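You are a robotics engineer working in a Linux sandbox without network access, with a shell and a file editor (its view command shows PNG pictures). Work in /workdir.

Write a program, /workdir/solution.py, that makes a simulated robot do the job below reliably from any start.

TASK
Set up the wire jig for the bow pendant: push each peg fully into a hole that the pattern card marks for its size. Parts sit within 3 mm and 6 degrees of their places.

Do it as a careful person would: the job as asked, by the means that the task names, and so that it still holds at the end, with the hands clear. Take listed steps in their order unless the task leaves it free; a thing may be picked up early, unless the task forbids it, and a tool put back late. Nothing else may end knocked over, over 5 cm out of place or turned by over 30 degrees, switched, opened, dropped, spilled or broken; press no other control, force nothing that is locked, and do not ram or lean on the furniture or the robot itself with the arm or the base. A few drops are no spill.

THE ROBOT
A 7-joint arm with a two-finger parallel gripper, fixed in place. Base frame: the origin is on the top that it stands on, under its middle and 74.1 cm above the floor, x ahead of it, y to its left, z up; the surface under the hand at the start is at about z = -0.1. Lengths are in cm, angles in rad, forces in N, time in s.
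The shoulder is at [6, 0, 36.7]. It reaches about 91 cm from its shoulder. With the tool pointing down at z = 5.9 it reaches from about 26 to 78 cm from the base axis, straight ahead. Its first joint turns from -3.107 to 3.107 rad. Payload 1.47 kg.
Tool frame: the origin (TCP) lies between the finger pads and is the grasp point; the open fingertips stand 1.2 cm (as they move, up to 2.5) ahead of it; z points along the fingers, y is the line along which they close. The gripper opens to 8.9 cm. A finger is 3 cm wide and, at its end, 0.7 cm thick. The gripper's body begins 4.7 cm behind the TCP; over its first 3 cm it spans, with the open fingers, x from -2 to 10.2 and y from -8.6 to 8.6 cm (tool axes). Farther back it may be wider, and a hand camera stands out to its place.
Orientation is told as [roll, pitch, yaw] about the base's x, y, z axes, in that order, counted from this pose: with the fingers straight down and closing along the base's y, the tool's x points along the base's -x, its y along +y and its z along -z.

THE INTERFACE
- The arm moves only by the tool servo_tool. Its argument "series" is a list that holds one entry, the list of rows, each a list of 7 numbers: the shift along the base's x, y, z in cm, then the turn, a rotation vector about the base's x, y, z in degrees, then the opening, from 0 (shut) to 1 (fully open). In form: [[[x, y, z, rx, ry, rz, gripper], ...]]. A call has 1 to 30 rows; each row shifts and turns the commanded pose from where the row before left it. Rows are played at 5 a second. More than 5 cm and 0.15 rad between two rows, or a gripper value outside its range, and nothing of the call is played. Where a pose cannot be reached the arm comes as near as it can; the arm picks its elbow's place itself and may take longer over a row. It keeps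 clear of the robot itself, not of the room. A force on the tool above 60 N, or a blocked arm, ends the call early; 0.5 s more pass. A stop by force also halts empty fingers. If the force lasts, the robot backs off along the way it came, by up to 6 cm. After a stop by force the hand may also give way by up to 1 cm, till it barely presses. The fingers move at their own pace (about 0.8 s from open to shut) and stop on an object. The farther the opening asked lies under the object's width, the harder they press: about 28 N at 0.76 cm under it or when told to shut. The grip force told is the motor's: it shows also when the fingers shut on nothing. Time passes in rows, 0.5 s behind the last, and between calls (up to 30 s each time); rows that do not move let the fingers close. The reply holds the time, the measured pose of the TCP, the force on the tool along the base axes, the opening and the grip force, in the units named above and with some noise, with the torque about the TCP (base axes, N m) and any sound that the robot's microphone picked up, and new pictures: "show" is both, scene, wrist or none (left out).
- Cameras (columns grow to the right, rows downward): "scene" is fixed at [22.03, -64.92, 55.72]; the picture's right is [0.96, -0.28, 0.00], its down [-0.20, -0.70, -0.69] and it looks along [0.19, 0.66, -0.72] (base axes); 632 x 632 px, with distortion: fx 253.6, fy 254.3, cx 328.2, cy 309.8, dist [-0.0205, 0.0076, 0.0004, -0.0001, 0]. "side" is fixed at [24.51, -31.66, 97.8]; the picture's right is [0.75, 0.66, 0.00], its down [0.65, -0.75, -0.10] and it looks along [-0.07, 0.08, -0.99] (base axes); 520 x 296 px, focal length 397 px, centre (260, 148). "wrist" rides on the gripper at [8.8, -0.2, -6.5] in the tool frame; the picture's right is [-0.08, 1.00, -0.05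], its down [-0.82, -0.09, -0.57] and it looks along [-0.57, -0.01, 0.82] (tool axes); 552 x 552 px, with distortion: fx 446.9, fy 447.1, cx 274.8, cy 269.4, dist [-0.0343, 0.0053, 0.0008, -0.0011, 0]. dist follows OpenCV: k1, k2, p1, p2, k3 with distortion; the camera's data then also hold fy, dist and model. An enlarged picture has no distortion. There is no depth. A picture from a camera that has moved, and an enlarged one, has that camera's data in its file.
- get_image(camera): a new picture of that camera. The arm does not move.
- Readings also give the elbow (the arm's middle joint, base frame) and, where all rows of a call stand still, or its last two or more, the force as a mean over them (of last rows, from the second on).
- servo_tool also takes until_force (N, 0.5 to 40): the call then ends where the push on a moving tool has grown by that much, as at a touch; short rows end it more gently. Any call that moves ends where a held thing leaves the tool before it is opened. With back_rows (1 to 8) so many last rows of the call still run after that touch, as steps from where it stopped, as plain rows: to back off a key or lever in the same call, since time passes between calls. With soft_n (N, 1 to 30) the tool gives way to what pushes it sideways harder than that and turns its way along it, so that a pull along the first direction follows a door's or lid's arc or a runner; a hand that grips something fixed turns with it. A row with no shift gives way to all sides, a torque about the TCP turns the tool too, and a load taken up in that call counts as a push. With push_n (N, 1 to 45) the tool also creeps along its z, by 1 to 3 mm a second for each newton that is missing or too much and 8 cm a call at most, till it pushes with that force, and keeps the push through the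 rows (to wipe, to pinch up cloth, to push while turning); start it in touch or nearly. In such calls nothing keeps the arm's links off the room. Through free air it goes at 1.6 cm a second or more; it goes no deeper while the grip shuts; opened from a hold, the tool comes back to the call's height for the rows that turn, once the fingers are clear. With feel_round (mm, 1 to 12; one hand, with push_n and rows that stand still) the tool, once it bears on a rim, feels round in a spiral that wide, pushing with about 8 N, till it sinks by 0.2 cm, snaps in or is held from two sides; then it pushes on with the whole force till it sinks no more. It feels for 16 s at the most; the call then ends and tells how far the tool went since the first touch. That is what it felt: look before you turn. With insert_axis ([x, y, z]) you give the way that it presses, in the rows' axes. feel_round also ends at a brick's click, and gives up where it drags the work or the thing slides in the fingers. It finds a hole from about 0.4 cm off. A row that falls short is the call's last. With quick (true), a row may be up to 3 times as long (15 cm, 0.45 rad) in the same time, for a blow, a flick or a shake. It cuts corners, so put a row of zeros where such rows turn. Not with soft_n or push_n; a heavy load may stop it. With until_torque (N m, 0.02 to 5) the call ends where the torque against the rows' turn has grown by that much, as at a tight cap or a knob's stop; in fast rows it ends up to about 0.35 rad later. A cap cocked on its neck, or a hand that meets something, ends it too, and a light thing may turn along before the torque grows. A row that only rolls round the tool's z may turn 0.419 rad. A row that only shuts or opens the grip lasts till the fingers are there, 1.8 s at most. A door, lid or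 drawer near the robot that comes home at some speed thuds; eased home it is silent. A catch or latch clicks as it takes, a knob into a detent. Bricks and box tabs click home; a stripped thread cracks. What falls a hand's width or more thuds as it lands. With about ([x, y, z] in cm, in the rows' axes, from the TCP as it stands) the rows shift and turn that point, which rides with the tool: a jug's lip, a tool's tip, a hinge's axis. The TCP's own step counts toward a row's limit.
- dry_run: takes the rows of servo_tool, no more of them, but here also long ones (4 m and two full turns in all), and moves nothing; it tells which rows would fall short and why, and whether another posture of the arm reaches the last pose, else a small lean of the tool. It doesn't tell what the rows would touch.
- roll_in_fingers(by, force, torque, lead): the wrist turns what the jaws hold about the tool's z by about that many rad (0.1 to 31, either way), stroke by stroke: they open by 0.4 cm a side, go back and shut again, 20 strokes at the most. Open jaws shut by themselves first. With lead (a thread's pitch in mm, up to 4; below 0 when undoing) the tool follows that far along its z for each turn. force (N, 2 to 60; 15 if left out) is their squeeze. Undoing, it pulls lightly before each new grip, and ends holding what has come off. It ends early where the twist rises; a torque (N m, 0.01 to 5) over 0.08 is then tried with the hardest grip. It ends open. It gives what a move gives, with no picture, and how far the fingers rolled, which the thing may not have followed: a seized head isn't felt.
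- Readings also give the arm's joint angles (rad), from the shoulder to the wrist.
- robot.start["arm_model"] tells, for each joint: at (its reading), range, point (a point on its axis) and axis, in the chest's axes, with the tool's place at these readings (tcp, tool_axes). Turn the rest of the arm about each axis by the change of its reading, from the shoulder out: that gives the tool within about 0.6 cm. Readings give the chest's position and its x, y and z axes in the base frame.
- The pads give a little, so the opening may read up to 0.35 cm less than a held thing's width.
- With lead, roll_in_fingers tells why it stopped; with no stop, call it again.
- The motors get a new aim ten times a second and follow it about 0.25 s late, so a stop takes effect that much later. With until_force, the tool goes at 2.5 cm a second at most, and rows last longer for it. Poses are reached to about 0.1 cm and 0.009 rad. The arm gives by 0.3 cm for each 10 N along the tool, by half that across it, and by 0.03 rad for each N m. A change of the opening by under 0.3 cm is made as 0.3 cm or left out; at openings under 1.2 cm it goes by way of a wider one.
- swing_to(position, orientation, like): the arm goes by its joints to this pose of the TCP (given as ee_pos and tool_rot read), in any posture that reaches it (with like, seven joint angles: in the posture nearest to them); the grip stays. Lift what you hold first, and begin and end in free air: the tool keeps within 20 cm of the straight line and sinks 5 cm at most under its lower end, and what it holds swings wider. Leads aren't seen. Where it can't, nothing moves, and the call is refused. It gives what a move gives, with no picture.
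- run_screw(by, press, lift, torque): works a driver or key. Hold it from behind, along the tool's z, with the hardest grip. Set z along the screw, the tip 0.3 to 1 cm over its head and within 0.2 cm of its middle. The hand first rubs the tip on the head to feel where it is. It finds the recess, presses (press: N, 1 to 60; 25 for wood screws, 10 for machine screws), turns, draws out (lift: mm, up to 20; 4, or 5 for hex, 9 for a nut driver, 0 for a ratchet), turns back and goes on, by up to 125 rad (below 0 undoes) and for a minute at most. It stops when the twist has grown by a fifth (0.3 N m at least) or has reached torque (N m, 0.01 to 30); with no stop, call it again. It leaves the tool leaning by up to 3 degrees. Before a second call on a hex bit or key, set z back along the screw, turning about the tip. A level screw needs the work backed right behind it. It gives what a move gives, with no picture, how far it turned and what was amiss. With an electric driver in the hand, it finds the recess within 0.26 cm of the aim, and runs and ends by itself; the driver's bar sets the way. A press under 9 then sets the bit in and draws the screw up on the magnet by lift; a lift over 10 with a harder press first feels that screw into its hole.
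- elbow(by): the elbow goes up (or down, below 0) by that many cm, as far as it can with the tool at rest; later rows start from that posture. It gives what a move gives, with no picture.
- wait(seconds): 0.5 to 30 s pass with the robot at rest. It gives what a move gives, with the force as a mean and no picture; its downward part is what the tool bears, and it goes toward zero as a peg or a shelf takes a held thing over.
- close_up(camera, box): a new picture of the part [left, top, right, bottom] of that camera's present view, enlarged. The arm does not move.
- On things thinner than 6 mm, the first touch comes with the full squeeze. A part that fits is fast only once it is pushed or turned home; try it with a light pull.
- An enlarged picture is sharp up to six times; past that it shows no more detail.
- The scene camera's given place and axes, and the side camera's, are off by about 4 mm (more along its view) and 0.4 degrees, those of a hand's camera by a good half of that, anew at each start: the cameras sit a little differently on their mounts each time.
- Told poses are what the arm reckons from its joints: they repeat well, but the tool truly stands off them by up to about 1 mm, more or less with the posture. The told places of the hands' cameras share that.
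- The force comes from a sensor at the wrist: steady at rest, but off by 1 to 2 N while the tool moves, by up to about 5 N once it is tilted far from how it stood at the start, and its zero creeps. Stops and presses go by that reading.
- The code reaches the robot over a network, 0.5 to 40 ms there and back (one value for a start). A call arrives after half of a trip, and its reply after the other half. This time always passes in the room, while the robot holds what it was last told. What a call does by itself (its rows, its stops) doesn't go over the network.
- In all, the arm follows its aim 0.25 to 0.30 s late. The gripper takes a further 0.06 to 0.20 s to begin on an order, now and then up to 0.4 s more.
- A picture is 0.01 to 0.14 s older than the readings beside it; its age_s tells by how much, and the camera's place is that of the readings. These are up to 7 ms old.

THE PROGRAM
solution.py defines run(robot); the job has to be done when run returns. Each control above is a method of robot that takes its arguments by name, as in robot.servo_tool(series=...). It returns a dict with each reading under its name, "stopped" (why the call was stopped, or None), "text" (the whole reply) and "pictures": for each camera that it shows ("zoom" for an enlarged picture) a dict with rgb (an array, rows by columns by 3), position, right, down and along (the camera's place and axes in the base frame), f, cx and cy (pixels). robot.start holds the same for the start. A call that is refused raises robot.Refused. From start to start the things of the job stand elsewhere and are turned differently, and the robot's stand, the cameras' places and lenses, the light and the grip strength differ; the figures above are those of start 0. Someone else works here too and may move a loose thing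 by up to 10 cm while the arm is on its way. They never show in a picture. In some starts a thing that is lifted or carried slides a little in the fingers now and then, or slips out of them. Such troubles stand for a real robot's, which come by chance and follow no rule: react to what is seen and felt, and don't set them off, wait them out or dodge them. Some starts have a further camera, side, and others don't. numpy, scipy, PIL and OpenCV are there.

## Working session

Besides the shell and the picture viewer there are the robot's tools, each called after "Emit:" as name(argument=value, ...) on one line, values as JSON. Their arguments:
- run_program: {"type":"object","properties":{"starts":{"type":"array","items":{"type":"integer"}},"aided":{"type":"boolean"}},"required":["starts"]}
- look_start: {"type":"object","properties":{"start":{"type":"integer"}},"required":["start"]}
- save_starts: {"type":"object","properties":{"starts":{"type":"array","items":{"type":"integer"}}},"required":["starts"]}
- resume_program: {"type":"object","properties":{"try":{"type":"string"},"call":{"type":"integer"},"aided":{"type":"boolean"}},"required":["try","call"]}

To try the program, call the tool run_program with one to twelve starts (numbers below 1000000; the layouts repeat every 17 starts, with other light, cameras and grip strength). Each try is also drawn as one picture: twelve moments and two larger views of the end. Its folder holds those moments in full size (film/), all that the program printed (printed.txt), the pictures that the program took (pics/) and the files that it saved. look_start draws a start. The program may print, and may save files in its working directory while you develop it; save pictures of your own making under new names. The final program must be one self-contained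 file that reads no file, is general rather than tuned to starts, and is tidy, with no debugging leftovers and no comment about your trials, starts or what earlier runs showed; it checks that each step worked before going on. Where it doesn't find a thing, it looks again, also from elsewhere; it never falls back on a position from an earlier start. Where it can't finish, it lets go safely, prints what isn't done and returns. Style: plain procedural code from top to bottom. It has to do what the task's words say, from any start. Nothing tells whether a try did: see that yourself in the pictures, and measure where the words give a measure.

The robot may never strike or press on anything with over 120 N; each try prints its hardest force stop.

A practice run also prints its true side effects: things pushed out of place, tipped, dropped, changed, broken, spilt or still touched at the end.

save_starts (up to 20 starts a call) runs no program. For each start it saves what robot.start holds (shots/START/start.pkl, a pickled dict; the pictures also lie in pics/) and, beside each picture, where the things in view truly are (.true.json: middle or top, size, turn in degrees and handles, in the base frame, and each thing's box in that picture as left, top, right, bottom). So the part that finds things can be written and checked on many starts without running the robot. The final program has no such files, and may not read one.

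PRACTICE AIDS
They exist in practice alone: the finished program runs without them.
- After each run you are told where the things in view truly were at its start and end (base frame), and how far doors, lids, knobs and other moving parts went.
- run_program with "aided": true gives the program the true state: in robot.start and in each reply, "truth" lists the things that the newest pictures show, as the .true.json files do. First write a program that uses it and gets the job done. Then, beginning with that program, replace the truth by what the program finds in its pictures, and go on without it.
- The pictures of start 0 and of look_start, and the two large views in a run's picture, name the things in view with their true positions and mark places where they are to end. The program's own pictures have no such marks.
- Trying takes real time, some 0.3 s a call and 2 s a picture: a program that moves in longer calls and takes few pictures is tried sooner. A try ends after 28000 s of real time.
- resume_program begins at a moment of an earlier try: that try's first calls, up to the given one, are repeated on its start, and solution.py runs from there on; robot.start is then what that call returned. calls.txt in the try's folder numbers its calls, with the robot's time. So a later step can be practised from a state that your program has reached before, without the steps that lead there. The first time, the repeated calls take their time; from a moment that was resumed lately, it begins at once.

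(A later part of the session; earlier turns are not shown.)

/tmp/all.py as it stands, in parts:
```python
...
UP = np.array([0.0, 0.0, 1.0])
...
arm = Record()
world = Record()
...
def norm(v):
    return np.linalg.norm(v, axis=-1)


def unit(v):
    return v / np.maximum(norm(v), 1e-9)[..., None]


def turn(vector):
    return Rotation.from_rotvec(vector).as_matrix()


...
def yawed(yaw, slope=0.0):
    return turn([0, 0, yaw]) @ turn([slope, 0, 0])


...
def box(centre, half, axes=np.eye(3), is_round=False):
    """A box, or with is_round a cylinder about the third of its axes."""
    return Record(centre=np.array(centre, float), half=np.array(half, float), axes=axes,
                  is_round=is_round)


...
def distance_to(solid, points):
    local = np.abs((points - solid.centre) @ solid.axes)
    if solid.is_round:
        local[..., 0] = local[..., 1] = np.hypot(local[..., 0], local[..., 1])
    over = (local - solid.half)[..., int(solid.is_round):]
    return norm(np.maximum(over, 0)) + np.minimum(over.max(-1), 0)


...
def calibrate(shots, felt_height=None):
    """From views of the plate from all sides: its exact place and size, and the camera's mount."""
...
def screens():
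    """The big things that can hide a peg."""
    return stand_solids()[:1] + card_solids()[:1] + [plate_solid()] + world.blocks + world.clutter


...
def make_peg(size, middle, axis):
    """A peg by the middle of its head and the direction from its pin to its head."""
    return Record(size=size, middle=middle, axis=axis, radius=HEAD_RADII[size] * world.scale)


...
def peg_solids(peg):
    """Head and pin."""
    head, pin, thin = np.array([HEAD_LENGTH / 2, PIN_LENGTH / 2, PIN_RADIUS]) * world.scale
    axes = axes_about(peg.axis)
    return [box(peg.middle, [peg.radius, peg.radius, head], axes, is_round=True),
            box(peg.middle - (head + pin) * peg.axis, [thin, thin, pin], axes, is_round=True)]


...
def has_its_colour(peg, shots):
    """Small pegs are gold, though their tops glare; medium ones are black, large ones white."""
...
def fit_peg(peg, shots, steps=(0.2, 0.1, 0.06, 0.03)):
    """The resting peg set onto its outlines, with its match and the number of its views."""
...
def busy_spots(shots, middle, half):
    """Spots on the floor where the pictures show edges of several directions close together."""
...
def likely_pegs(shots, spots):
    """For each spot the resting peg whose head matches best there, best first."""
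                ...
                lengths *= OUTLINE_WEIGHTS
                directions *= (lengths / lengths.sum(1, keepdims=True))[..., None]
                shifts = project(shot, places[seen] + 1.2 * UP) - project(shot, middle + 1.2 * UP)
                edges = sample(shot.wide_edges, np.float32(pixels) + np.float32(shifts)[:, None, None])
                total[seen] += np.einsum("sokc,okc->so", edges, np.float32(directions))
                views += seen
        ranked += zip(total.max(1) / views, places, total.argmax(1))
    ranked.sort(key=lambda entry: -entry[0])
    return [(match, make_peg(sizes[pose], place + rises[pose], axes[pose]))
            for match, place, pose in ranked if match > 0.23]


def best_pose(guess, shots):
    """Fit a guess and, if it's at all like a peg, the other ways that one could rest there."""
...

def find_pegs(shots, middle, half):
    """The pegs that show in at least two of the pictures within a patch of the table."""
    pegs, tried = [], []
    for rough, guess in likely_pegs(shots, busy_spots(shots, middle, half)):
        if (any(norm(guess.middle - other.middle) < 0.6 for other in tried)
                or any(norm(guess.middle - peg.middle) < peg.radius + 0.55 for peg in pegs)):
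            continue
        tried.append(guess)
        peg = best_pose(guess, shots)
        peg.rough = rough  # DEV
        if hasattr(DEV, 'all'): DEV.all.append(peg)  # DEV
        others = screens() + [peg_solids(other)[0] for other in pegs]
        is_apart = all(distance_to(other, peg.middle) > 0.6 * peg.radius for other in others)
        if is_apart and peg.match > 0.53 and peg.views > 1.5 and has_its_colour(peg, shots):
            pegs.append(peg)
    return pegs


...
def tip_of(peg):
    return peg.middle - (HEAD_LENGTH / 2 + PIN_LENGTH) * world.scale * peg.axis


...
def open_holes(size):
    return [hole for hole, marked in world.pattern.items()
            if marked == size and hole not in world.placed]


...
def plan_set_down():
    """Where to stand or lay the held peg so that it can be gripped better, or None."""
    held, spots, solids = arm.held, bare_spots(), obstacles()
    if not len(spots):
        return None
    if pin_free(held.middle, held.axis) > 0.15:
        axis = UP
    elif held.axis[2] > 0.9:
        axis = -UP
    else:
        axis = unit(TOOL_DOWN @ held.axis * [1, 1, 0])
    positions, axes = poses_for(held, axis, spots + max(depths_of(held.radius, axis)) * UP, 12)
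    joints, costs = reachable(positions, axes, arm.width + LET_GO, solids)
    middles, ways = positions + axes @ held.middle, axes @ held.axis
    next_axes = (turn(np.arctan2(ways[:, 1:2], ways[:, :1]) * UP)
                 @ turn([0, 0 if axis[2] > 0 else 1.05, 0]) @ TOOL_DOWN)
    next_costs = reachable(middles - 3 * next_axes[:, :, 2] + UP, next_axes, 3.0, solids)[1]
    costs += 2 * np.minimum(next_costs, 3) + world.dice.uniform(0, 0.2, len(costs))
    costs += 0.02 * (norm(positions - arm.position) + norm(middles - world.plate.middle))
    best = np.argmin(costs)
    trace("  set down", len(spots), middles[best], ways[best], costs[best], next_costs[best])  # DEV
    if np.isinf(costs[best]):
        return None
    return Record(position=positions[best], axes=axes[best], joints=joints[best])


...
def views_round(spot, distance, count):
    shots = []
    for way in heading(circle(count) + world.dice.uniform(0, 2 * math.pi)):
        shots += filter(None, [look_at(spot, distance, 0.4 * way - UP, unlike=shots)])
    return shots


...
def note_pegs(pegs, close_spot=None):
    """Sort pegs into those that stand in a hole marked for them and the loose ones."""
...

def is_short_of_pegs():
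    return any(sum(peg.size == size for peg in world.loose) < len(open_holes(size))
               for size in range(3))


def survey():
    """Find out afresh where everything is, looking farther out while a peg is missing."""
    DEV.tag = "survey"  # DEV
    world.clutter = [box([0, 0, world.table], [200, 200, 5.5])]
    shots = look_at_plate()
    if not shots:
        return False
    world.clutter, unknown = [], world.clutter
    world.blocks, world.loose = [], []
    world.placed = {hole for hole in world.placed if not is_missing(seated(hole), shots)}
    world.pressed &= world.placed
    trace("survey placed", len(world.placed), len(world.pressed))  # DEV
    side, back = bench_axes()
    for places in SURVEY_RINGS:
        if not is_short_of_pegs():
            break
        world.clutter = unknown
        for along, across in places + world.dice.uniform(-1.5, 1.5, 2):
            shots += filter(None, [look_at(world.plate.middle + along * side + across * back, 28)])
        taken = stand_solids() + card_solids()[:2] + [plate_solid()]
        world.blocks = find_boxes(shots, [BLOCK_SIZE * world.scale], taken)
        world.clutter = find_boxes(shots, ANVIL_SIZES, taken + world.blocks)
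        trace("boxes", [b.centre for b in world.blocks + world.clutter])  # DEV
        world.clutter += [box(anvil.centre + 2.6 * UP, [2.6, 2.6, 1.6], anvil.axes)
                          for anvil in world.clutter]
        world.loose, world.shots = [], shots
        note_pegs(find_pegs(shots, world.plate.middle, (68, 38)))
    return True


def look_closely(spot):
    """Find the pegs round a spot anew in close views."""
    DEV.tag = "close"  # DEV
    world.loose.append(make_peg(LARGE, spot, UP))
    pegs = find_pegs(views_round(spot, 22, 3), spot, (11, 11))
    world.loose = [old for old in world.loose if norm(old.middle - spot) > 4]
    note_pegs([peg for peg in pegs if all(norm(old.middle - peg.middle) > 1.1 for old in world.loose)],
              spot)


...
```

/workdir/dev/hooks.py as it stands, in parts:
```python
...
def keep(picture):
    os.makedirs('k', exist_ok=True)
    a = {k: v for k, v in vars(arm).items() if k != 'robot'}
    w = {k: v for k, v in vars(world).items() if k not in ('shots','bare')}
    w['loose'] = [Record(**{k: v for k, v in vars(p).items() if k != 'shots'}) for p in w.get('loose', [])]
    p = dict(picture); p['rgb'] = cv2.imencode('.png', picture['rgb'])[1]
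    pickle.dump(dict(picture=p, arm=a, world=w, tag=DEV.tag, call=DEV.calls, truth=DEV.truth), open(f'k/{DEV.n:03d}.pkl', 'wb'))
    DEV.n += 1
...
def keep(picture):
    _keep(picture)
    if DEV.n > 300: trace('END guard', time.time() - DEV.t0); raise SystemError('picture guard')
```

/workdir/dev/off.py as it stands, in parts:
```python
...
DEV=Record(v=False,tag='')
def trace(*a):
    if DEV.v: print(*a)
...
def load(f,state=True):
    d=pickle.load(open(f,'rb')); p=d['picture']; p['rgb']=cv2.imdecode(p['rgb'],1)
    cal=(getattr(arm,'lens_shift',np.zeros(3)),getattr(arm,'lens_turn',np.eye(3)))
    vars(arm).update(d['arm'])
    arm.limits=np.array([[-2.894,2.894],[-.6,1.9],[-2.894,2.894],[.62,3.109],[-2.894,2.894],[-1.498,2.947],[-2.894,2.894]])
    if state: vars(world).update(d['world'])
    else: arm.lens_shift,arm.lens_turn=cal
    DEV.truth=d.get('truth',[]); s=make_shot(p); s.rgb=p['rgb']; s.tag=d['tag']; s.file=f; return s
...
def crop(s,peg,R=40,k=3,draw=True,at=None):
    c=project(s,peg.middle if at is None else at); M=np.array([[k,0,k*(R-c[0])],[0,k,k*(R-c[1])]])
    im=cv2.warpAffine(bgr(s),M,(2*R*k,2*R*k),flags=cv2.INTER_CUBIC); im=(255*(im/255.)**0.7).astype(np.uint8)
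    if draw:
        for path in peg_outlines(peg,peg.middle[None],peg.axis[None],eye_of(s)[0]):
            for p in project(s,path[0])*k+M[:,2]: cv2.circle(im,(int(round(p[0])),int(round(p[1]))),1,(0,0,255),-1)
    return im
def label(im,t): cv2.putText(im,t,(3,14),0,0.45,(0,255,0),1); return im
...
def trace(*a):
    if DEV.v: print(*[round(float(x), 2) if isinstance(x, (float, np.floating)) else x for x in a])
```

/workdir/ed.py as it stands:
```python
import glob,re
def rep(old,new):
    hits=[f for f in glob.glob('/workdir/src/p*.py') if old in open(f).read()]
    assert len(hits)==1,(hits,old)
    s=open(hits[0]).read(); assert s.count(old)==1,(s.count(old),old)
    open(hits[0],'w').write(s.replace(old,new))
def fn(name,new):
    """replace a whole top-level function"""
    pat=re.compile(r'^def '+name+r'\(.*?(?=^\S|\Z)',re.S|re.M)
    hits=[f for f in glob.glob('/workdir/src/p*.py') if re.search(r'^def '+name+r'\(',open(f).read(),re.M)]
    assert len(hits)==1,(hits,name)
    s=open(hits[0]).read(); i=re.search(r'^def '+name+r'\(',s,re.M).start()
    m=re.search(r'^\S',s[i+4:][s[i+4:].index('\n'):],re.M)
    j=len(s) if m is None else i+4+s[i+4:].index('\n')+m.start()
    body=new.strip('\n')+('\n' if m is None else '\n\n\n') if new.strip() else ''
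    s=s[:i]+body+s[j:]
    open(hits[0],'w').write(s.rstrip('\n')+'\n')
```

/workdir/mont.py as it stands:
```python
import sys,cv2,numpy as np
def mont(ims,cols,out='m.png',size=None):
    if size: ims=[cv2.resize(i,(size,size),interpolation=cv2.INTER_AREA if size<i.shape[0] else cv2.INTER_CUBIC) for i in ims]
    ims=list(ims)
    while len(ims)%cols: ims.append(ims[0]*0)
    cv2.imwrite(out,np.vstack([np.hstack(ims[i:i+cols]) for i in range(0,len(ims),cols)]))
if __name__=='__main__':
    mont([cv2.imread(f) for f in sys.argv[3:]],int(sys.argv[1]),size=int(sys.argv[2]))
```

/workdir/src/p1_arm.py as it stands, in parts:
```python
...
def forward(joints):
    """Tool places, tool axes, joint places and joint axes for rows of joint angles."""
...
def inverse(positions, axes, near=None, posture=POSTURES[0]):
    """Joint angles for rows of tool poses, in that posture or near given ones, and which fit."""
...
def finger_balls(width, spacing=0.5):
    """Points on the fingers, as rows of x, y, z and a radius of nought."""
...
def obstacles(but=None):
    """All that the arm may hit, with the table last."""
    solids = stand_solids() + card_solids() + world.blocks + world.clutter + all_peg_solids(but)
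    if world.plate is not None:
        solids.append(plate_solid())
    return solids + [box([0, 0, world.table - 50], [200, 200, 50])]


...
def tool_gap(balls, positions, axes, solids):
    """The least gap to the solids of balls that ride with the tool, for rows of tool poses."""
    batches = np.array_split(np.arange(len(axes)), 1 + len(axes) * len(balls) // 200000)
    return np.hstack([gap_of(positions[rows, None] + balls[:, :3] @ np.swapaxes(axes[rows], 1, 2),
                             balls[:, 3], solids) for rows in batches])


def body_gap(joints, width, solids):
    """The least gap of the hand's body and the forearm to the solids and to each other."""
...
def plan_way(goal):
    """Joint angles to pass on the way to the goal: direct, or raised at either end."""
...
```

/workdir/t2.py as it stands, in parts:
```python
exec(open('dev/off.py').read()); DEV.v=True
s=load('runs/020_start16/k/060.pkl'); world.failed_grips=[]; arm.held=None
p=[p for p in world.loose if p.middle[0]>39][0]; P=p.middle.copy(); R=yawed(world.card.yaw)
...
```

```bash
cd /workdir && python3 - <<'E'
exec(open('ed.py').read())
fn('find_pegs','''
def find_pegs(shots, middle, half):
    """The pegs that the pictures show within a patch of the table, and what may be further ones."""
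    pegs, doubts, tried = [], [], []
    for guess in likely_pegs(shots, busy_spots(shots, middle, half)):
        if (any(norm(guess.middle - other.middle) < 0.6 for other in tried)
                or any(norm(guess.middle - peg.middle) < peg.radius + 0.55 for peg in pegs)):
            continue
        tried.append(guess)
        peg = best_pose(guess, shots)
        others = screens() + [peg_solids(other)[0] for other in pegs]
        is_apart = all(distance_to(other, peg.middle) > 0.6 * peg.radius for other in others)
        if is_apart and peg.match > 0.36 and has_its_colour(peg, shots):
            (pegs if peg.match > 0.53 and peg.views > 1.5 else doubts).append(peg)
    return pegs, sorted(doubts, key=lambda doubt: -doubt.match * min(doubt.views, 2.5))
''')
rep('''    return [(match, make_peg(sizes[pose], place + rises[pose], axes[pose]))
''','''    return [make_peg(sizes[pose], place + rises[pose], axes[pose])
''')
rep('''        note_pegs(find_pegs(shots, world.plate.middle, (68, 38)))
''','''        pegs, doubts = find_pegs(shots, world.plate.middle, (68, 38))
        note_pegs(pegs)
        check_doubts(doubts, pegs)
''')
rep("    world.blocks, world.loose = [], []\n","    world.blocks, world.loose, world.shots = [], [], shots\n")
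rep("        world.loose, world.shots = [], shots\n","        world.loose = []\n")
rep("pegs = find_pegs(views_round(spot, 22, 3), spot, (11, 11))","pegs = find_pegs(views_round(spot, 22, 3), spot, (11, 11))[0]")
rep('''def survey():''','''def check_doubts(doubts, pegs):
    """While a peg is missing, look closely at what is most like one."""
    known = [peg.middle for peg in pegs]
    for _ in range(4):
        doubts = [doubt for doubt in doubts if all(norm(doubt.middle - spot) > 2.5 for spot in known)
                  and is_short_of(doubt.size)]
        if doubts:
            trace("DOUBT", doubts[0].size, doubts[0].middle, doubts[0].match, doubts[0].views)  # DEV
            look_closely(doubts[0].middle)
            known += [peg.middle for peg in doubts[:1] + world.loose]


def survey():''')
fn('is_short_of_pegs','''
def is_short_of(size):
    return sum(peg.size == size for peg in world.loose) < len(open_holes(size))
''')
rep("if not is_short_of_pegs():","if not any(map(is_short_of, range(3))):")
E
export OMP_NUM_THREADS=1 OPENBLAS_NUM_THREADS=1; cat > /tmp/t1.py <<'E'
exec(open('/workdir/dev/off.py').read())
from multiprocessing import Pool
cv2.setNumThreads(1)
def one(run):
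    d='/workdir/runs/'+run+'/k/'
    L=open(d+'../log.txt').read().split('\n'); n=[int(l[1:l.index(']')]) for l in L if 'survey placed' in l][0]; m=[int(l[1:l.index(']')]) for l in L if 'boxes' in l][0]; k=[int(l[1:l.index(']')]) for l in L if 'PICK' in l][0]
    load(d+'%03d.pkl'%k); S=[load(d+'%03d.pkl'%i,False) for i in range(n-3,m)]; t=time.process_time()
    P,D=find_pegs(S,world.plate.middle,(68,38)); known=[p.middle for p in P]; o=[]
    for q in D:
        if all(norm(q.middle-s)>2.5 for s in known): known.append(q.middle); o.append(f'{q.size}{q.middle.round(0)} {q.match:.2f}/{q.views:.1f}')
    return f'{run} {len(P)} {time.process_time()-t:.0f}s '+'; '.join(o)
with Pool(2) as p:
    for r in p.imap(one,['023_start107','023_start104','023_start105','020_start16','019_start5','019_start8']): print(r)
E
python3 /tmp/t1.py
```

```text
023_start107 7 29s 1[63. 39.  1.] 0.52/5.0; 1[77. 20.  0.] 0.51/5.0; 0[62. 24.  1.] 0.41/8.8; 0[63. 28.  1.] 0.38/8.7
023_start104 12 53s 0[ 38. -43.   2.] 0.36/4.0; 2[28. 18.  7.] 0.41/2.0
023_start105 12 48s 0[ 34. -43.   2.] 0.39/4.8
020_start16 12 63s 0[ 29. -41.   2.] 0.37/4.8
019_start5 12 14s 
019_start8 11 28s 2[40. 10.  1.] 0.52/5.5
```

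```bash
cd /workdir && python3 - <<'E'
exec(open('ed.py').read())
rep("peg.match > 0.36 and","peg.match > 0.3 and")
E
export OMP_NUM_THREADS=1 OPENBLAS_NUM_THREADS=1; cat > /tmp/t1.py <<'E'
exec(open('/workdir/dev/off.py').read())
from multiprocessing import Pool
cv2.setNumThreads(1)
def one(mode):
    d='/workdir/runs/023_start107/k/'
    L=open(d+'../log.txt').read().split('\n'); N=[int(l[1:l.index(']')]) for l in L if 'survey placed' in l]; n=N[0]; m=[int(l[1:l.index(']')]) for l in L if 'boxes' in l][0]; k=[int(l[1:l.index(']')]) for l in L if 'PICK' in l][0]
    load(d+'%03d.pkl'%k)
    if mode:
        C=[load(d+'%03d.pkl'%i,False) for i in list(range(3,7))+[i for m in N[:3] for i in range(m-3,m)]]; DEV.v=True; calibrate(C,0.91); DEV.v=False
    S=[load(d+'%03d.pkl'%i,False) for i in range(n-3,m)]; t=time.process_time()
    P,D=find_pegs(S,world.plate.middle,(68,38)); known=[p.middle for p in P]; o=[]
    for q in D:
        if all(norm(q.middle-s)>2.5 for s in known): known.append(q.middle); o.append(f'{q.size}{q.middle.round(0)} {q.match:.2f}/{q.views:.1f}')
    if mode:
        rows=[]
        for c in ([24.6,33.8,2.02],[63.2,27.6,1.15]):
            p=fit_peg(make_peg(0,np.array(c),UP),S); print(p.middle,p.match,p.views,has_its_colour(p,S))
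            ims=[label(crop(s,p,R=28,k=3),s.file[-7:-4]) for s in p.shots][:8]; ims+=[ims[0]*0]*(8-len(ims)); rows.append(np.hstack(ims))
        cv2.imwrite('/workdir/m.png',np.vstack(rows))
    return f'{len(P)} {[round(float(p.match),2) for p in P]} {time.process_time()-t:.0f}s '+'; '.join(o)
with Pool(2) as p:
    for r in p.imap(one,[0,1]): print(r)
E
python3 /tmp/t1.py
```

```text
7 [0.6, 0.58, 0.57, 0.56, 0.65, 0.53, 0.58] 30s 1[63. 39.  1.] 0.52/5.0; 1[77. 20.  0.] 0.51/5.0; 0[62. 24.  1.] 0.41/8.8; 0[63. 28.  1.] 0.38/8.7; 0[30. 23.  1.] 0.31/5.2; 0[73. 22.  2.] 0.31/4.9; 0[30. 38.  1.] 0.30/6.6
12 [0.78, 0.72, 0.69, 0.72, 0.71, 0.73, 0.69, 0.73, 0.75, 0.68, 0.7, 0.72] 32s 0[30. 22.  1.] 0.35/5.0; 0[68. 35.  2.] 0.33/6.0; 0[64. 20.  1.] 0.33/5.6; 0[24. 23.  1.] 0.33/3.9; 0[23. 37.  1.] 0.32/5.0; 0[73. 35.  1.] 0.30/5.0; 2[11. 21.  0.] 0.51/0.6; 1[12. 11.  0.] 0.36/0.6
```

View /workdir/m.png

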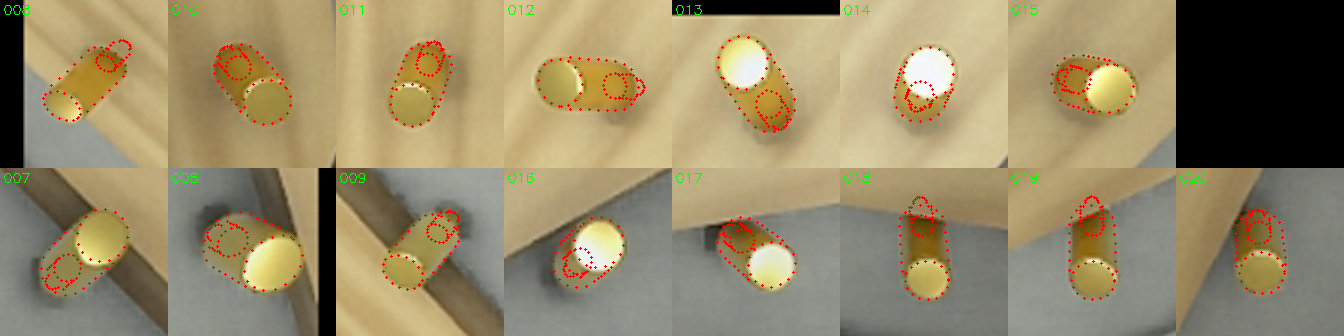

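```bash
cd /workdir && export OMP_NUM_THREADS=1 OPENBLAS_NUM_THREADS=1; cat > dev/waydata.py <<'E'
exec(open('/workdir/dev/off.py').read())
import re
def bare_spots(): return SPOT
out=[]
for run in sorted(glob.glob('/workdir/runs/020_*')+glob.glob('/workdir/runs/023_*')):
    L=open(run+'/log.txt').read().split('\n')
    for l in L:
        if 'PICK' in l:
            n=int(l[1:l.index(']')]); V=[np.array(v.split(),float) for v in re.findall(r'\[([^\]]*)\]',l)[1:]]; size=int(l.split()[2]); done=False
            A=pickle.load(open(run+'/k/%03d.pkl'%(n-1),'rb'))
        elif ('  over ' in l or 'set down' in l) and not done:
            done=True; vars(arm).update(A['arm']); vars(world).update(A['world']); arm.held=make_peg(size,V[2],unit(V[3])); arm.width=2*arm.held.radius
            world.loose=[p for p in world.loose if norm(p.middle-V[0])>0.3]
            if 'over' in l: goal=np.array(re.findall(r'\[([^\]]*)\]',l)[-1].split(),float)
            else:
                SPOT=np.array([re.findall(r'\[([^\]]*)\]',l)[1].split()],float); SPOT[0,2]=world.table; p=plan_set_down()
                if p is None: continue
                goal=p.joints
            out.append((run[-12:],n,dict(vars(arm)),dict(vars(world)),goal))
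pickle.dump(out,open('/workdir/dev/ways.pkl','wb')); print(len(out))
E
python3 dev/waydata.py; cat > dev/waytest.py <<'E'
exec(open('/workdir/dev/off.py').read())
R=[]
for run,n,a,w,goal in pickle.load(open('/workdir/dev/ways.pkl','rb')):
    vars(arm).update(a); vars(world).update(w); t=time.process_time(); way=plan_way(goal); t=time.process_time()-t
    if way is None: print('none',run,n,round(t,1),arm.joints,goal); continue
    J=np.vstack([np.linspace(a,b,20) for a,b in zip([arm.joints]+way,way)]); P,A,_,_=forward(J); P=P+A@arm.held.middle
    over=distance_to(box(world.card.middle,[21,8,100],yawed(world.card.yaw)),P).min()
    R.append((P[:,2].max()-world.table,over<0.5,len(way),t,norm(np.diff(P,axis=0)).sum()))
    if R[-1][0]>19: print(run,n,np.array(R[-1]),arm.joints,goal)
R=np.array(R); print(len(R),'height pct',np.percentile(R[:,0],[25,50,75,90,97]),'means',R.mean(0),'max',R.max(0))
E
python3 dev/waytest.py
```

```text
255
s/020_start0 78 [21.15  0.    2.    0.03 33.62] [-1.46 -0.04  0.06  2.48  0.33  1.02 -2.56] [-0.27  0.04 -0.05  2.87  0.03  0.23  0.43]
/020_start11 57 [21.25  0.    2.    0.02 32.25] [-1.43 -0.02  0.1   2.47  0.37  0.99 -2.52] [-0.41  0.07  0.05  2.86 -0.02  0.22 -2.43]
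/020_start14 40 [19.34  1.    3.    0.29 55.83] [-0.15  0.25 -0.06  2.6  -0.7   0.77 -0.36] [-0.94  0.92  0.03  1.43  0.17  0.77  1.57]
none /020_start16 59 1.8 [ 0.35  0.04  0.11  2.58 -0.19  0.95 -2.26] [-0.44  0.28 -0.03  2.62  2.65 -0.43  2.62]
023_start101 63 [ 24.48   1.     3.     0.98 102.38] [ 0.79 -0.14  0.02  2.81 -0.17  0.89 -2.23] [-1.    0.89 -0.03  1.45 -0.26  0.97  2.28]
023_start102 72 [20.32  0.    2.    0.02 35.43] [-1.96 -0.35 -0.04  2.82  0.55  0.8  -2.1 ] [-0.96  0.03  0.18  2.86  0.5   0.21 -1.53]
023_start107 34 [19.99  0.    2.    0.02 29.94] [ 0.09  0.14 -0.02  2.47 -0.19  0.13  0.26] [ 0.75  0.89 -0.04  1.46 -0.43  1.23 -0.62]
254 height pct [ 7.76 10.52 11.97 14.77 18.08] means [10.68  0.02  1.54  0.02 20.18] max [ 24.48   1.     3.     0.98 102.38]
```

```bash
cd /workdir && export OMP_NUM_THREADS=1 OPENBLAS_NUM_THREADS=1; sed -i "s|%(n-1),'rb'))|%n,'rb'))|" dev/waydata.py; python3 dev/waydata.py; python3 dev/waytest.py | grep -v "^023\|^/020\|^s/020"; python3 - <<'E'
exec(open('ed.py').read())
fn('gaps_at','''
def gaps_at(joints, width, solids):
    """Tool places, and the gaps that the fingers with their peg and the rest of the arm keep."""
    positions, axes, _, _ = forward(joints)
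    gap = tool_gap(finger_balls(width, 1.5), positions, axes, solids)
    if arm.held is not None:
        # A peg is never carried over the card, whose slope would send it rolling if it fell.
        over_card = box(world.card.middle, [21, 8, 100], yawed(world.card.yaw))
        peg = np.array([[*arm.held.middle, 1.4], [*tip_of(arm.held), 0.2]])
        gap = np.minimum(gap, tool_gap(peg, positions, axes, solids + [over_card]))
    return positions, np.column_stack([gap, body_gap(joints, width, solids)])


def straightened(first, second):
    """Joint angles half way between two postures, with the tool on the straight line."""
    joints = np.linspace(first, second, 3)
    places, axes, _, _ = forward(joints)
    return inverse(places[::2].mean(0, keepdims=True), axes[1:2], joints[1])[0][0]
''')
fn('plan_way','''
def plan_way(goal):
    """Joint angles to pass on the way to the goal: direct, or raised at either end."""
    solids = obstacles() + [box([0, 0, world.table], [200, 200, 2.9])]
    ends = np.array([arm.joints, goal])
    end_places, end_gaps = gaps_at(ends, arm.width, solids)

    def is_clear(first, second):
        count = 6 + int(np.abs(second - first).max() / 0.04)
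        places, gaps = gaps_at(np.linspace(first, second, count), arm.width, solids)
        near_ends = end_gaps - 0.3 + norm(places[:, None] - end_places)[..., None] * 0.1
        return (gaps >= np.minimum(near_ends.min(1), (1.8, 1.5))).all()

    def link(first, second):
        if is_clear(first, second):
            return [first, second]
        middle = straightened(first, second)
        return [first, middle, second] if is_clear(first, middle) and is_clear(middle, second) else None

    axes, outward = forward(ends)[1], (end_places - arm.pivots[0]) * [1, 1, 0]
    uprighting = np.cross(axes[:, :, 2], -UP)
    stops, way = ([arm.joints], [goal]), link(*ends)
    for share, end in itertools.product(np.linspace(0.22, 1, 20) ** 2, (0, 1)):
        if way:
            return [joints for joints in way if norm(joints - ends).min() > 0] + [goal]
        aside = world.dice.uniform(-1, 1, 3) * [18, 18, 0]
        raised = end_places + share * (30 * UP + aside + share * (36 * unit(outward) - outward))
        raised[:, 2] = np.minimum(raised[:, 2], 38)
        stop = inverse(raised, turn(share * uprighting) @ axes, ends)[0][end]
        if is_clear(ends[end], stop):
            stops[end].append(stop)
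            links = (link(other, stop) if end else link(stop, other) for other in stops[1 - end])
            way = next(filter(None, links), None)
    return None
''')
E
python3 dev/waytest.py
```

```text
263
none /020_start16 59 1.2 [ 0.3  -0.02  0.07  2.92 -0.21  0.48 -0.22] [-0.44  0.28 -0.03  2.62  2.65 -0.43  2.62]
262 height pct [ 8.5   9.89 10.54 12.46 19.82] means [10.23  0.08  2.05  0.06 32.75] max [ 28.66   1.     3.     1.46 115.06]
/020_start14 40 [24.72  0.    3.    2.05 81.01] [ 0.34  0.1  -0.12  2.91 -0.58  0.22 -0.58] [-0.94  0.92  0.03  1.43  0.17  0.77  1.57]
/020_start16 33 [22.65  0.    4.    1.68 85.74] [ 0.34  0.11 -0.01  2.94  0.01  0.1  -1.08] [-1.07  0.86 -0.    1.53 -0.    0.75  2.07]
none /020_start16 59 3.4 [ 0.3  -0.02  0.07  2.92 -0.21  0.48 -0.22] [-0.44  0.28 -0.03  2.62  2.65 -0.43  2.62]
023_start100 34 [20.73  0.    3.    3.58 78.15] [-0.32  0.51 -0.1   2.23 -0.74  0.8  -0.56] [-1.58  0.94 -0.1   1.59 -0.81  1.26  2.53]
023_start101 26 [19.14  0.    3.    1.16 65.33] [-0.26  0.09 -0.01  2.89 -0.08  0.31 -1.66] [-1.06  0.86  0.    1.53  0.    0.75 -1.06]
none 023_start101 53 2.4 [-0.27  0.08  0.05  2.89 -0.04  0.18 -2.52] [-1.13  0.3   0.36  2.51  2.84 -0.36 -2.34]
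none 023_start102 32 5.6 [ 0.13  0.19  0.15  2.79  2.66 -0.2  -0.82] [-0.83  0.81 -0.01  1.62 -0.09  0.73  1.84]
023_start102 44 [ 20.72   0.     3.     3.42 101.05] [0.5  0.23 0.06 2.67 0.23 0.25 1.24] [-1.41  0.55  0.02  2.11  0.13  0.48  1.64]
none 023_start104 104 7.2 [ 0.2   0.3   0.17  2.59  2.95 -0.27  1.89] [-1.45  0.46  0.    2.27  0.    0.41  1.7 ]
259 height pct [ 7.43  7.63  8.04  9.16 18.29] means [ 8.43  0.    1.8   0.16 28.67] max [ 24.72   0.     4.     3.58 101.05]
```

```bash
cd /workdir && export OMP_NUM_THREADS=1 OPENBLAS_NUM_THREADS=1; cat > /tmp/t1.py <<'E'
exec(open('/workdir/dev/off.py').read())
for run,n,a,w,goal in pickle.load(open('/workdir/dev/ways.pkl','rb')):
    if (run[-3:],n) not in (('102',44),('100',34),('t16',33)): continue
    vars(arm).update(a); vars(world).update(w); print(run,n)
    ends=np.array([arm.joints,goal]); P,A,_,_=forward(ends); E=inverse(P+2*UP,A,ends)[0]
    m=straightened(*E); J=np.vstack([np.linspace(E[0],m,6),np.linspace(m,E[1],6)[1:]])
    p,g=gaps_at(J,arm.width,obstacles()+[box([0, 0, world.table], [200, 200, 2.9])]); print(np.hstack([p,g,J]).round(1))
E
python3 /tmp/t1.py
```

```text
/020_start16 33
[[ 31.5   8.6   9.2   3.1   0.8   0.3  -0.   -0.    3.   -0.    0.2  -1.1]
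 [ 34.6   3.5   9.3   3.2   2.3   0.1   0.   -0.    2.9  -0.    0.2  -0.8]
 [ 36.5  -2.5   9.4   0.5   2.   -0.1   0.1  -0.    2.8  -0.    0.2  -0.6]
 [ 37.1  -9.1   9.4  -0.9  -2.2  -0.3   0.1  -0.    2.8  -0.    0.3  -0.3]
 [ 36.2 -16.1   9.4  -0.7  -1.8  -0.5   0.2  -0.    2.7   0.    0.3  -0.1]
 [ 33.6 -23.    9.3   1.    1.6  -0.7   0.2  -0.    2.6   0.    0.3   0.2]
 [ 36.3 -29.4   9.6  -2.3   0.9  -0.7   0.3  -0.    2.4   0.    0.4   0.6]
 [ 37.8 -35.9   9.7  -4.6  -1.1  -0.8   0.4  -0.    2.2   0.    0.5   0.9]
 [ 38.3 -42.4   9.7  -3.2  -1.5  -0.9   0.6  -0.    2.    0.    0.6   1.3]
 [ 37.6 -48.7   9.6   2.8   0.9  -1.    0.7  -0.    1.8   0.    0.7   1.7]
 [ 35.8 -54.7   9.4   3.3   4.   -1.1   0.8  -0.    1.5  -0.    0.8   2.1]]
023_start100 34
[[ 38.9 -24.7   9.4   3.6   4.   -0.3   0.5  -0.1   2.2  -0.7   0.8  -0.6]
 [ 34.1 -28.7   9.2  -0.1   1.6  -0.4   0.5  -0.1   2.3  -0.8   0.9  -0.2]
 [ 29.  -31.9   9.2  -1.1   1.2  -0.6   0.4  -0.1   2.3  -0.8   0.9   0.1]
 [ 23.4 -34.2   9.2   1.9  -5.4  -0.7   0.4  -0.1   2.3  -0.8   0.9   0.4]
 [ 17.7 -35.7   9.2   3.6  -2.2  -0.8   0.4  -0.1   2.3  -0.9   0.9   0.8]
 [ 12.  -36.4   9.2   3.6   3.   -0.9   0.4  -0.1   2.3  -0.9   0.9   1.1]
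 [  8.  -40.6   9.4   3.9   3.6  -1.1   0.5  -0.1   2.2  -0.9   1.    1.4]
 [  3.1 -44.    9.5   3.8   2.8  -1.2   0.6  -0.1   2.1  -0.9   1.1   1.7]
 [ -2.5 -46.4   9.5   3.9   3.1  -1.3   0.7  -0.1   1.9  -0.8   1.1   2. ]
 [ -8.6 -47.8   9.3   3.9   4.   -1.4   0.8  -0.1   1.8  -0.8   1.2   2.2]
 [-14.9 -48.    9.1   3.7   4.   -1.6   0.9  -0.1   1.6  -0.8   1.3   2.5]]
023_start102 44
[[ 35.5  18.6   9.9   3.4   4.    0.5   0.1   0.1   2.7   0.2   0.3   1.3]
 [ 37.3  10.3  10.    4.    4.    0.3   0.1   0.    2.7   0.2   0.3   1.2]
 [ 36.9   2.3  10.1   3.6   4.    0.    0.1   0.    2.8   0.2   0.3   1.2]
 [ 34.6  -4.9  10.1   4.    2.7  -0.2   0.    0.    2.9   0.3   0.3   1.1]
 [ 30.7 -11.   10.    3.9   1.1  -0.4  -0.    0.    2.9   0.3   0.3   1.1]
 [ 25.7 -15.5   9.9   3.3  -0.6  -0.7  -0.1   0.    3.    0.3   0.3   1.1]
 [ 27.5 -21.8  10.4   4.    3.8  -0.8   0.    0.    2.8   0.3   0.3   1.2]
 [ 27.5 -28.8  10.7   4.    4.   -1.    0.1   0.    2.6   0.2   0.4   1.3]
 [ 25.6 -36.1  10.7   4.    4.   -1.1   0.3   0.    2.5   0.2   0.4   1.4]
 [ 21.7 -43.2  10.4   4.    4.   -1.3   0.4   0.    2.3   0.2   0.5   1.5]
 [ 16.  -49.5   9.9   3.8   4.   -1.4   0.5   0.    2.1   0.1   0.5   1.6]]
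```

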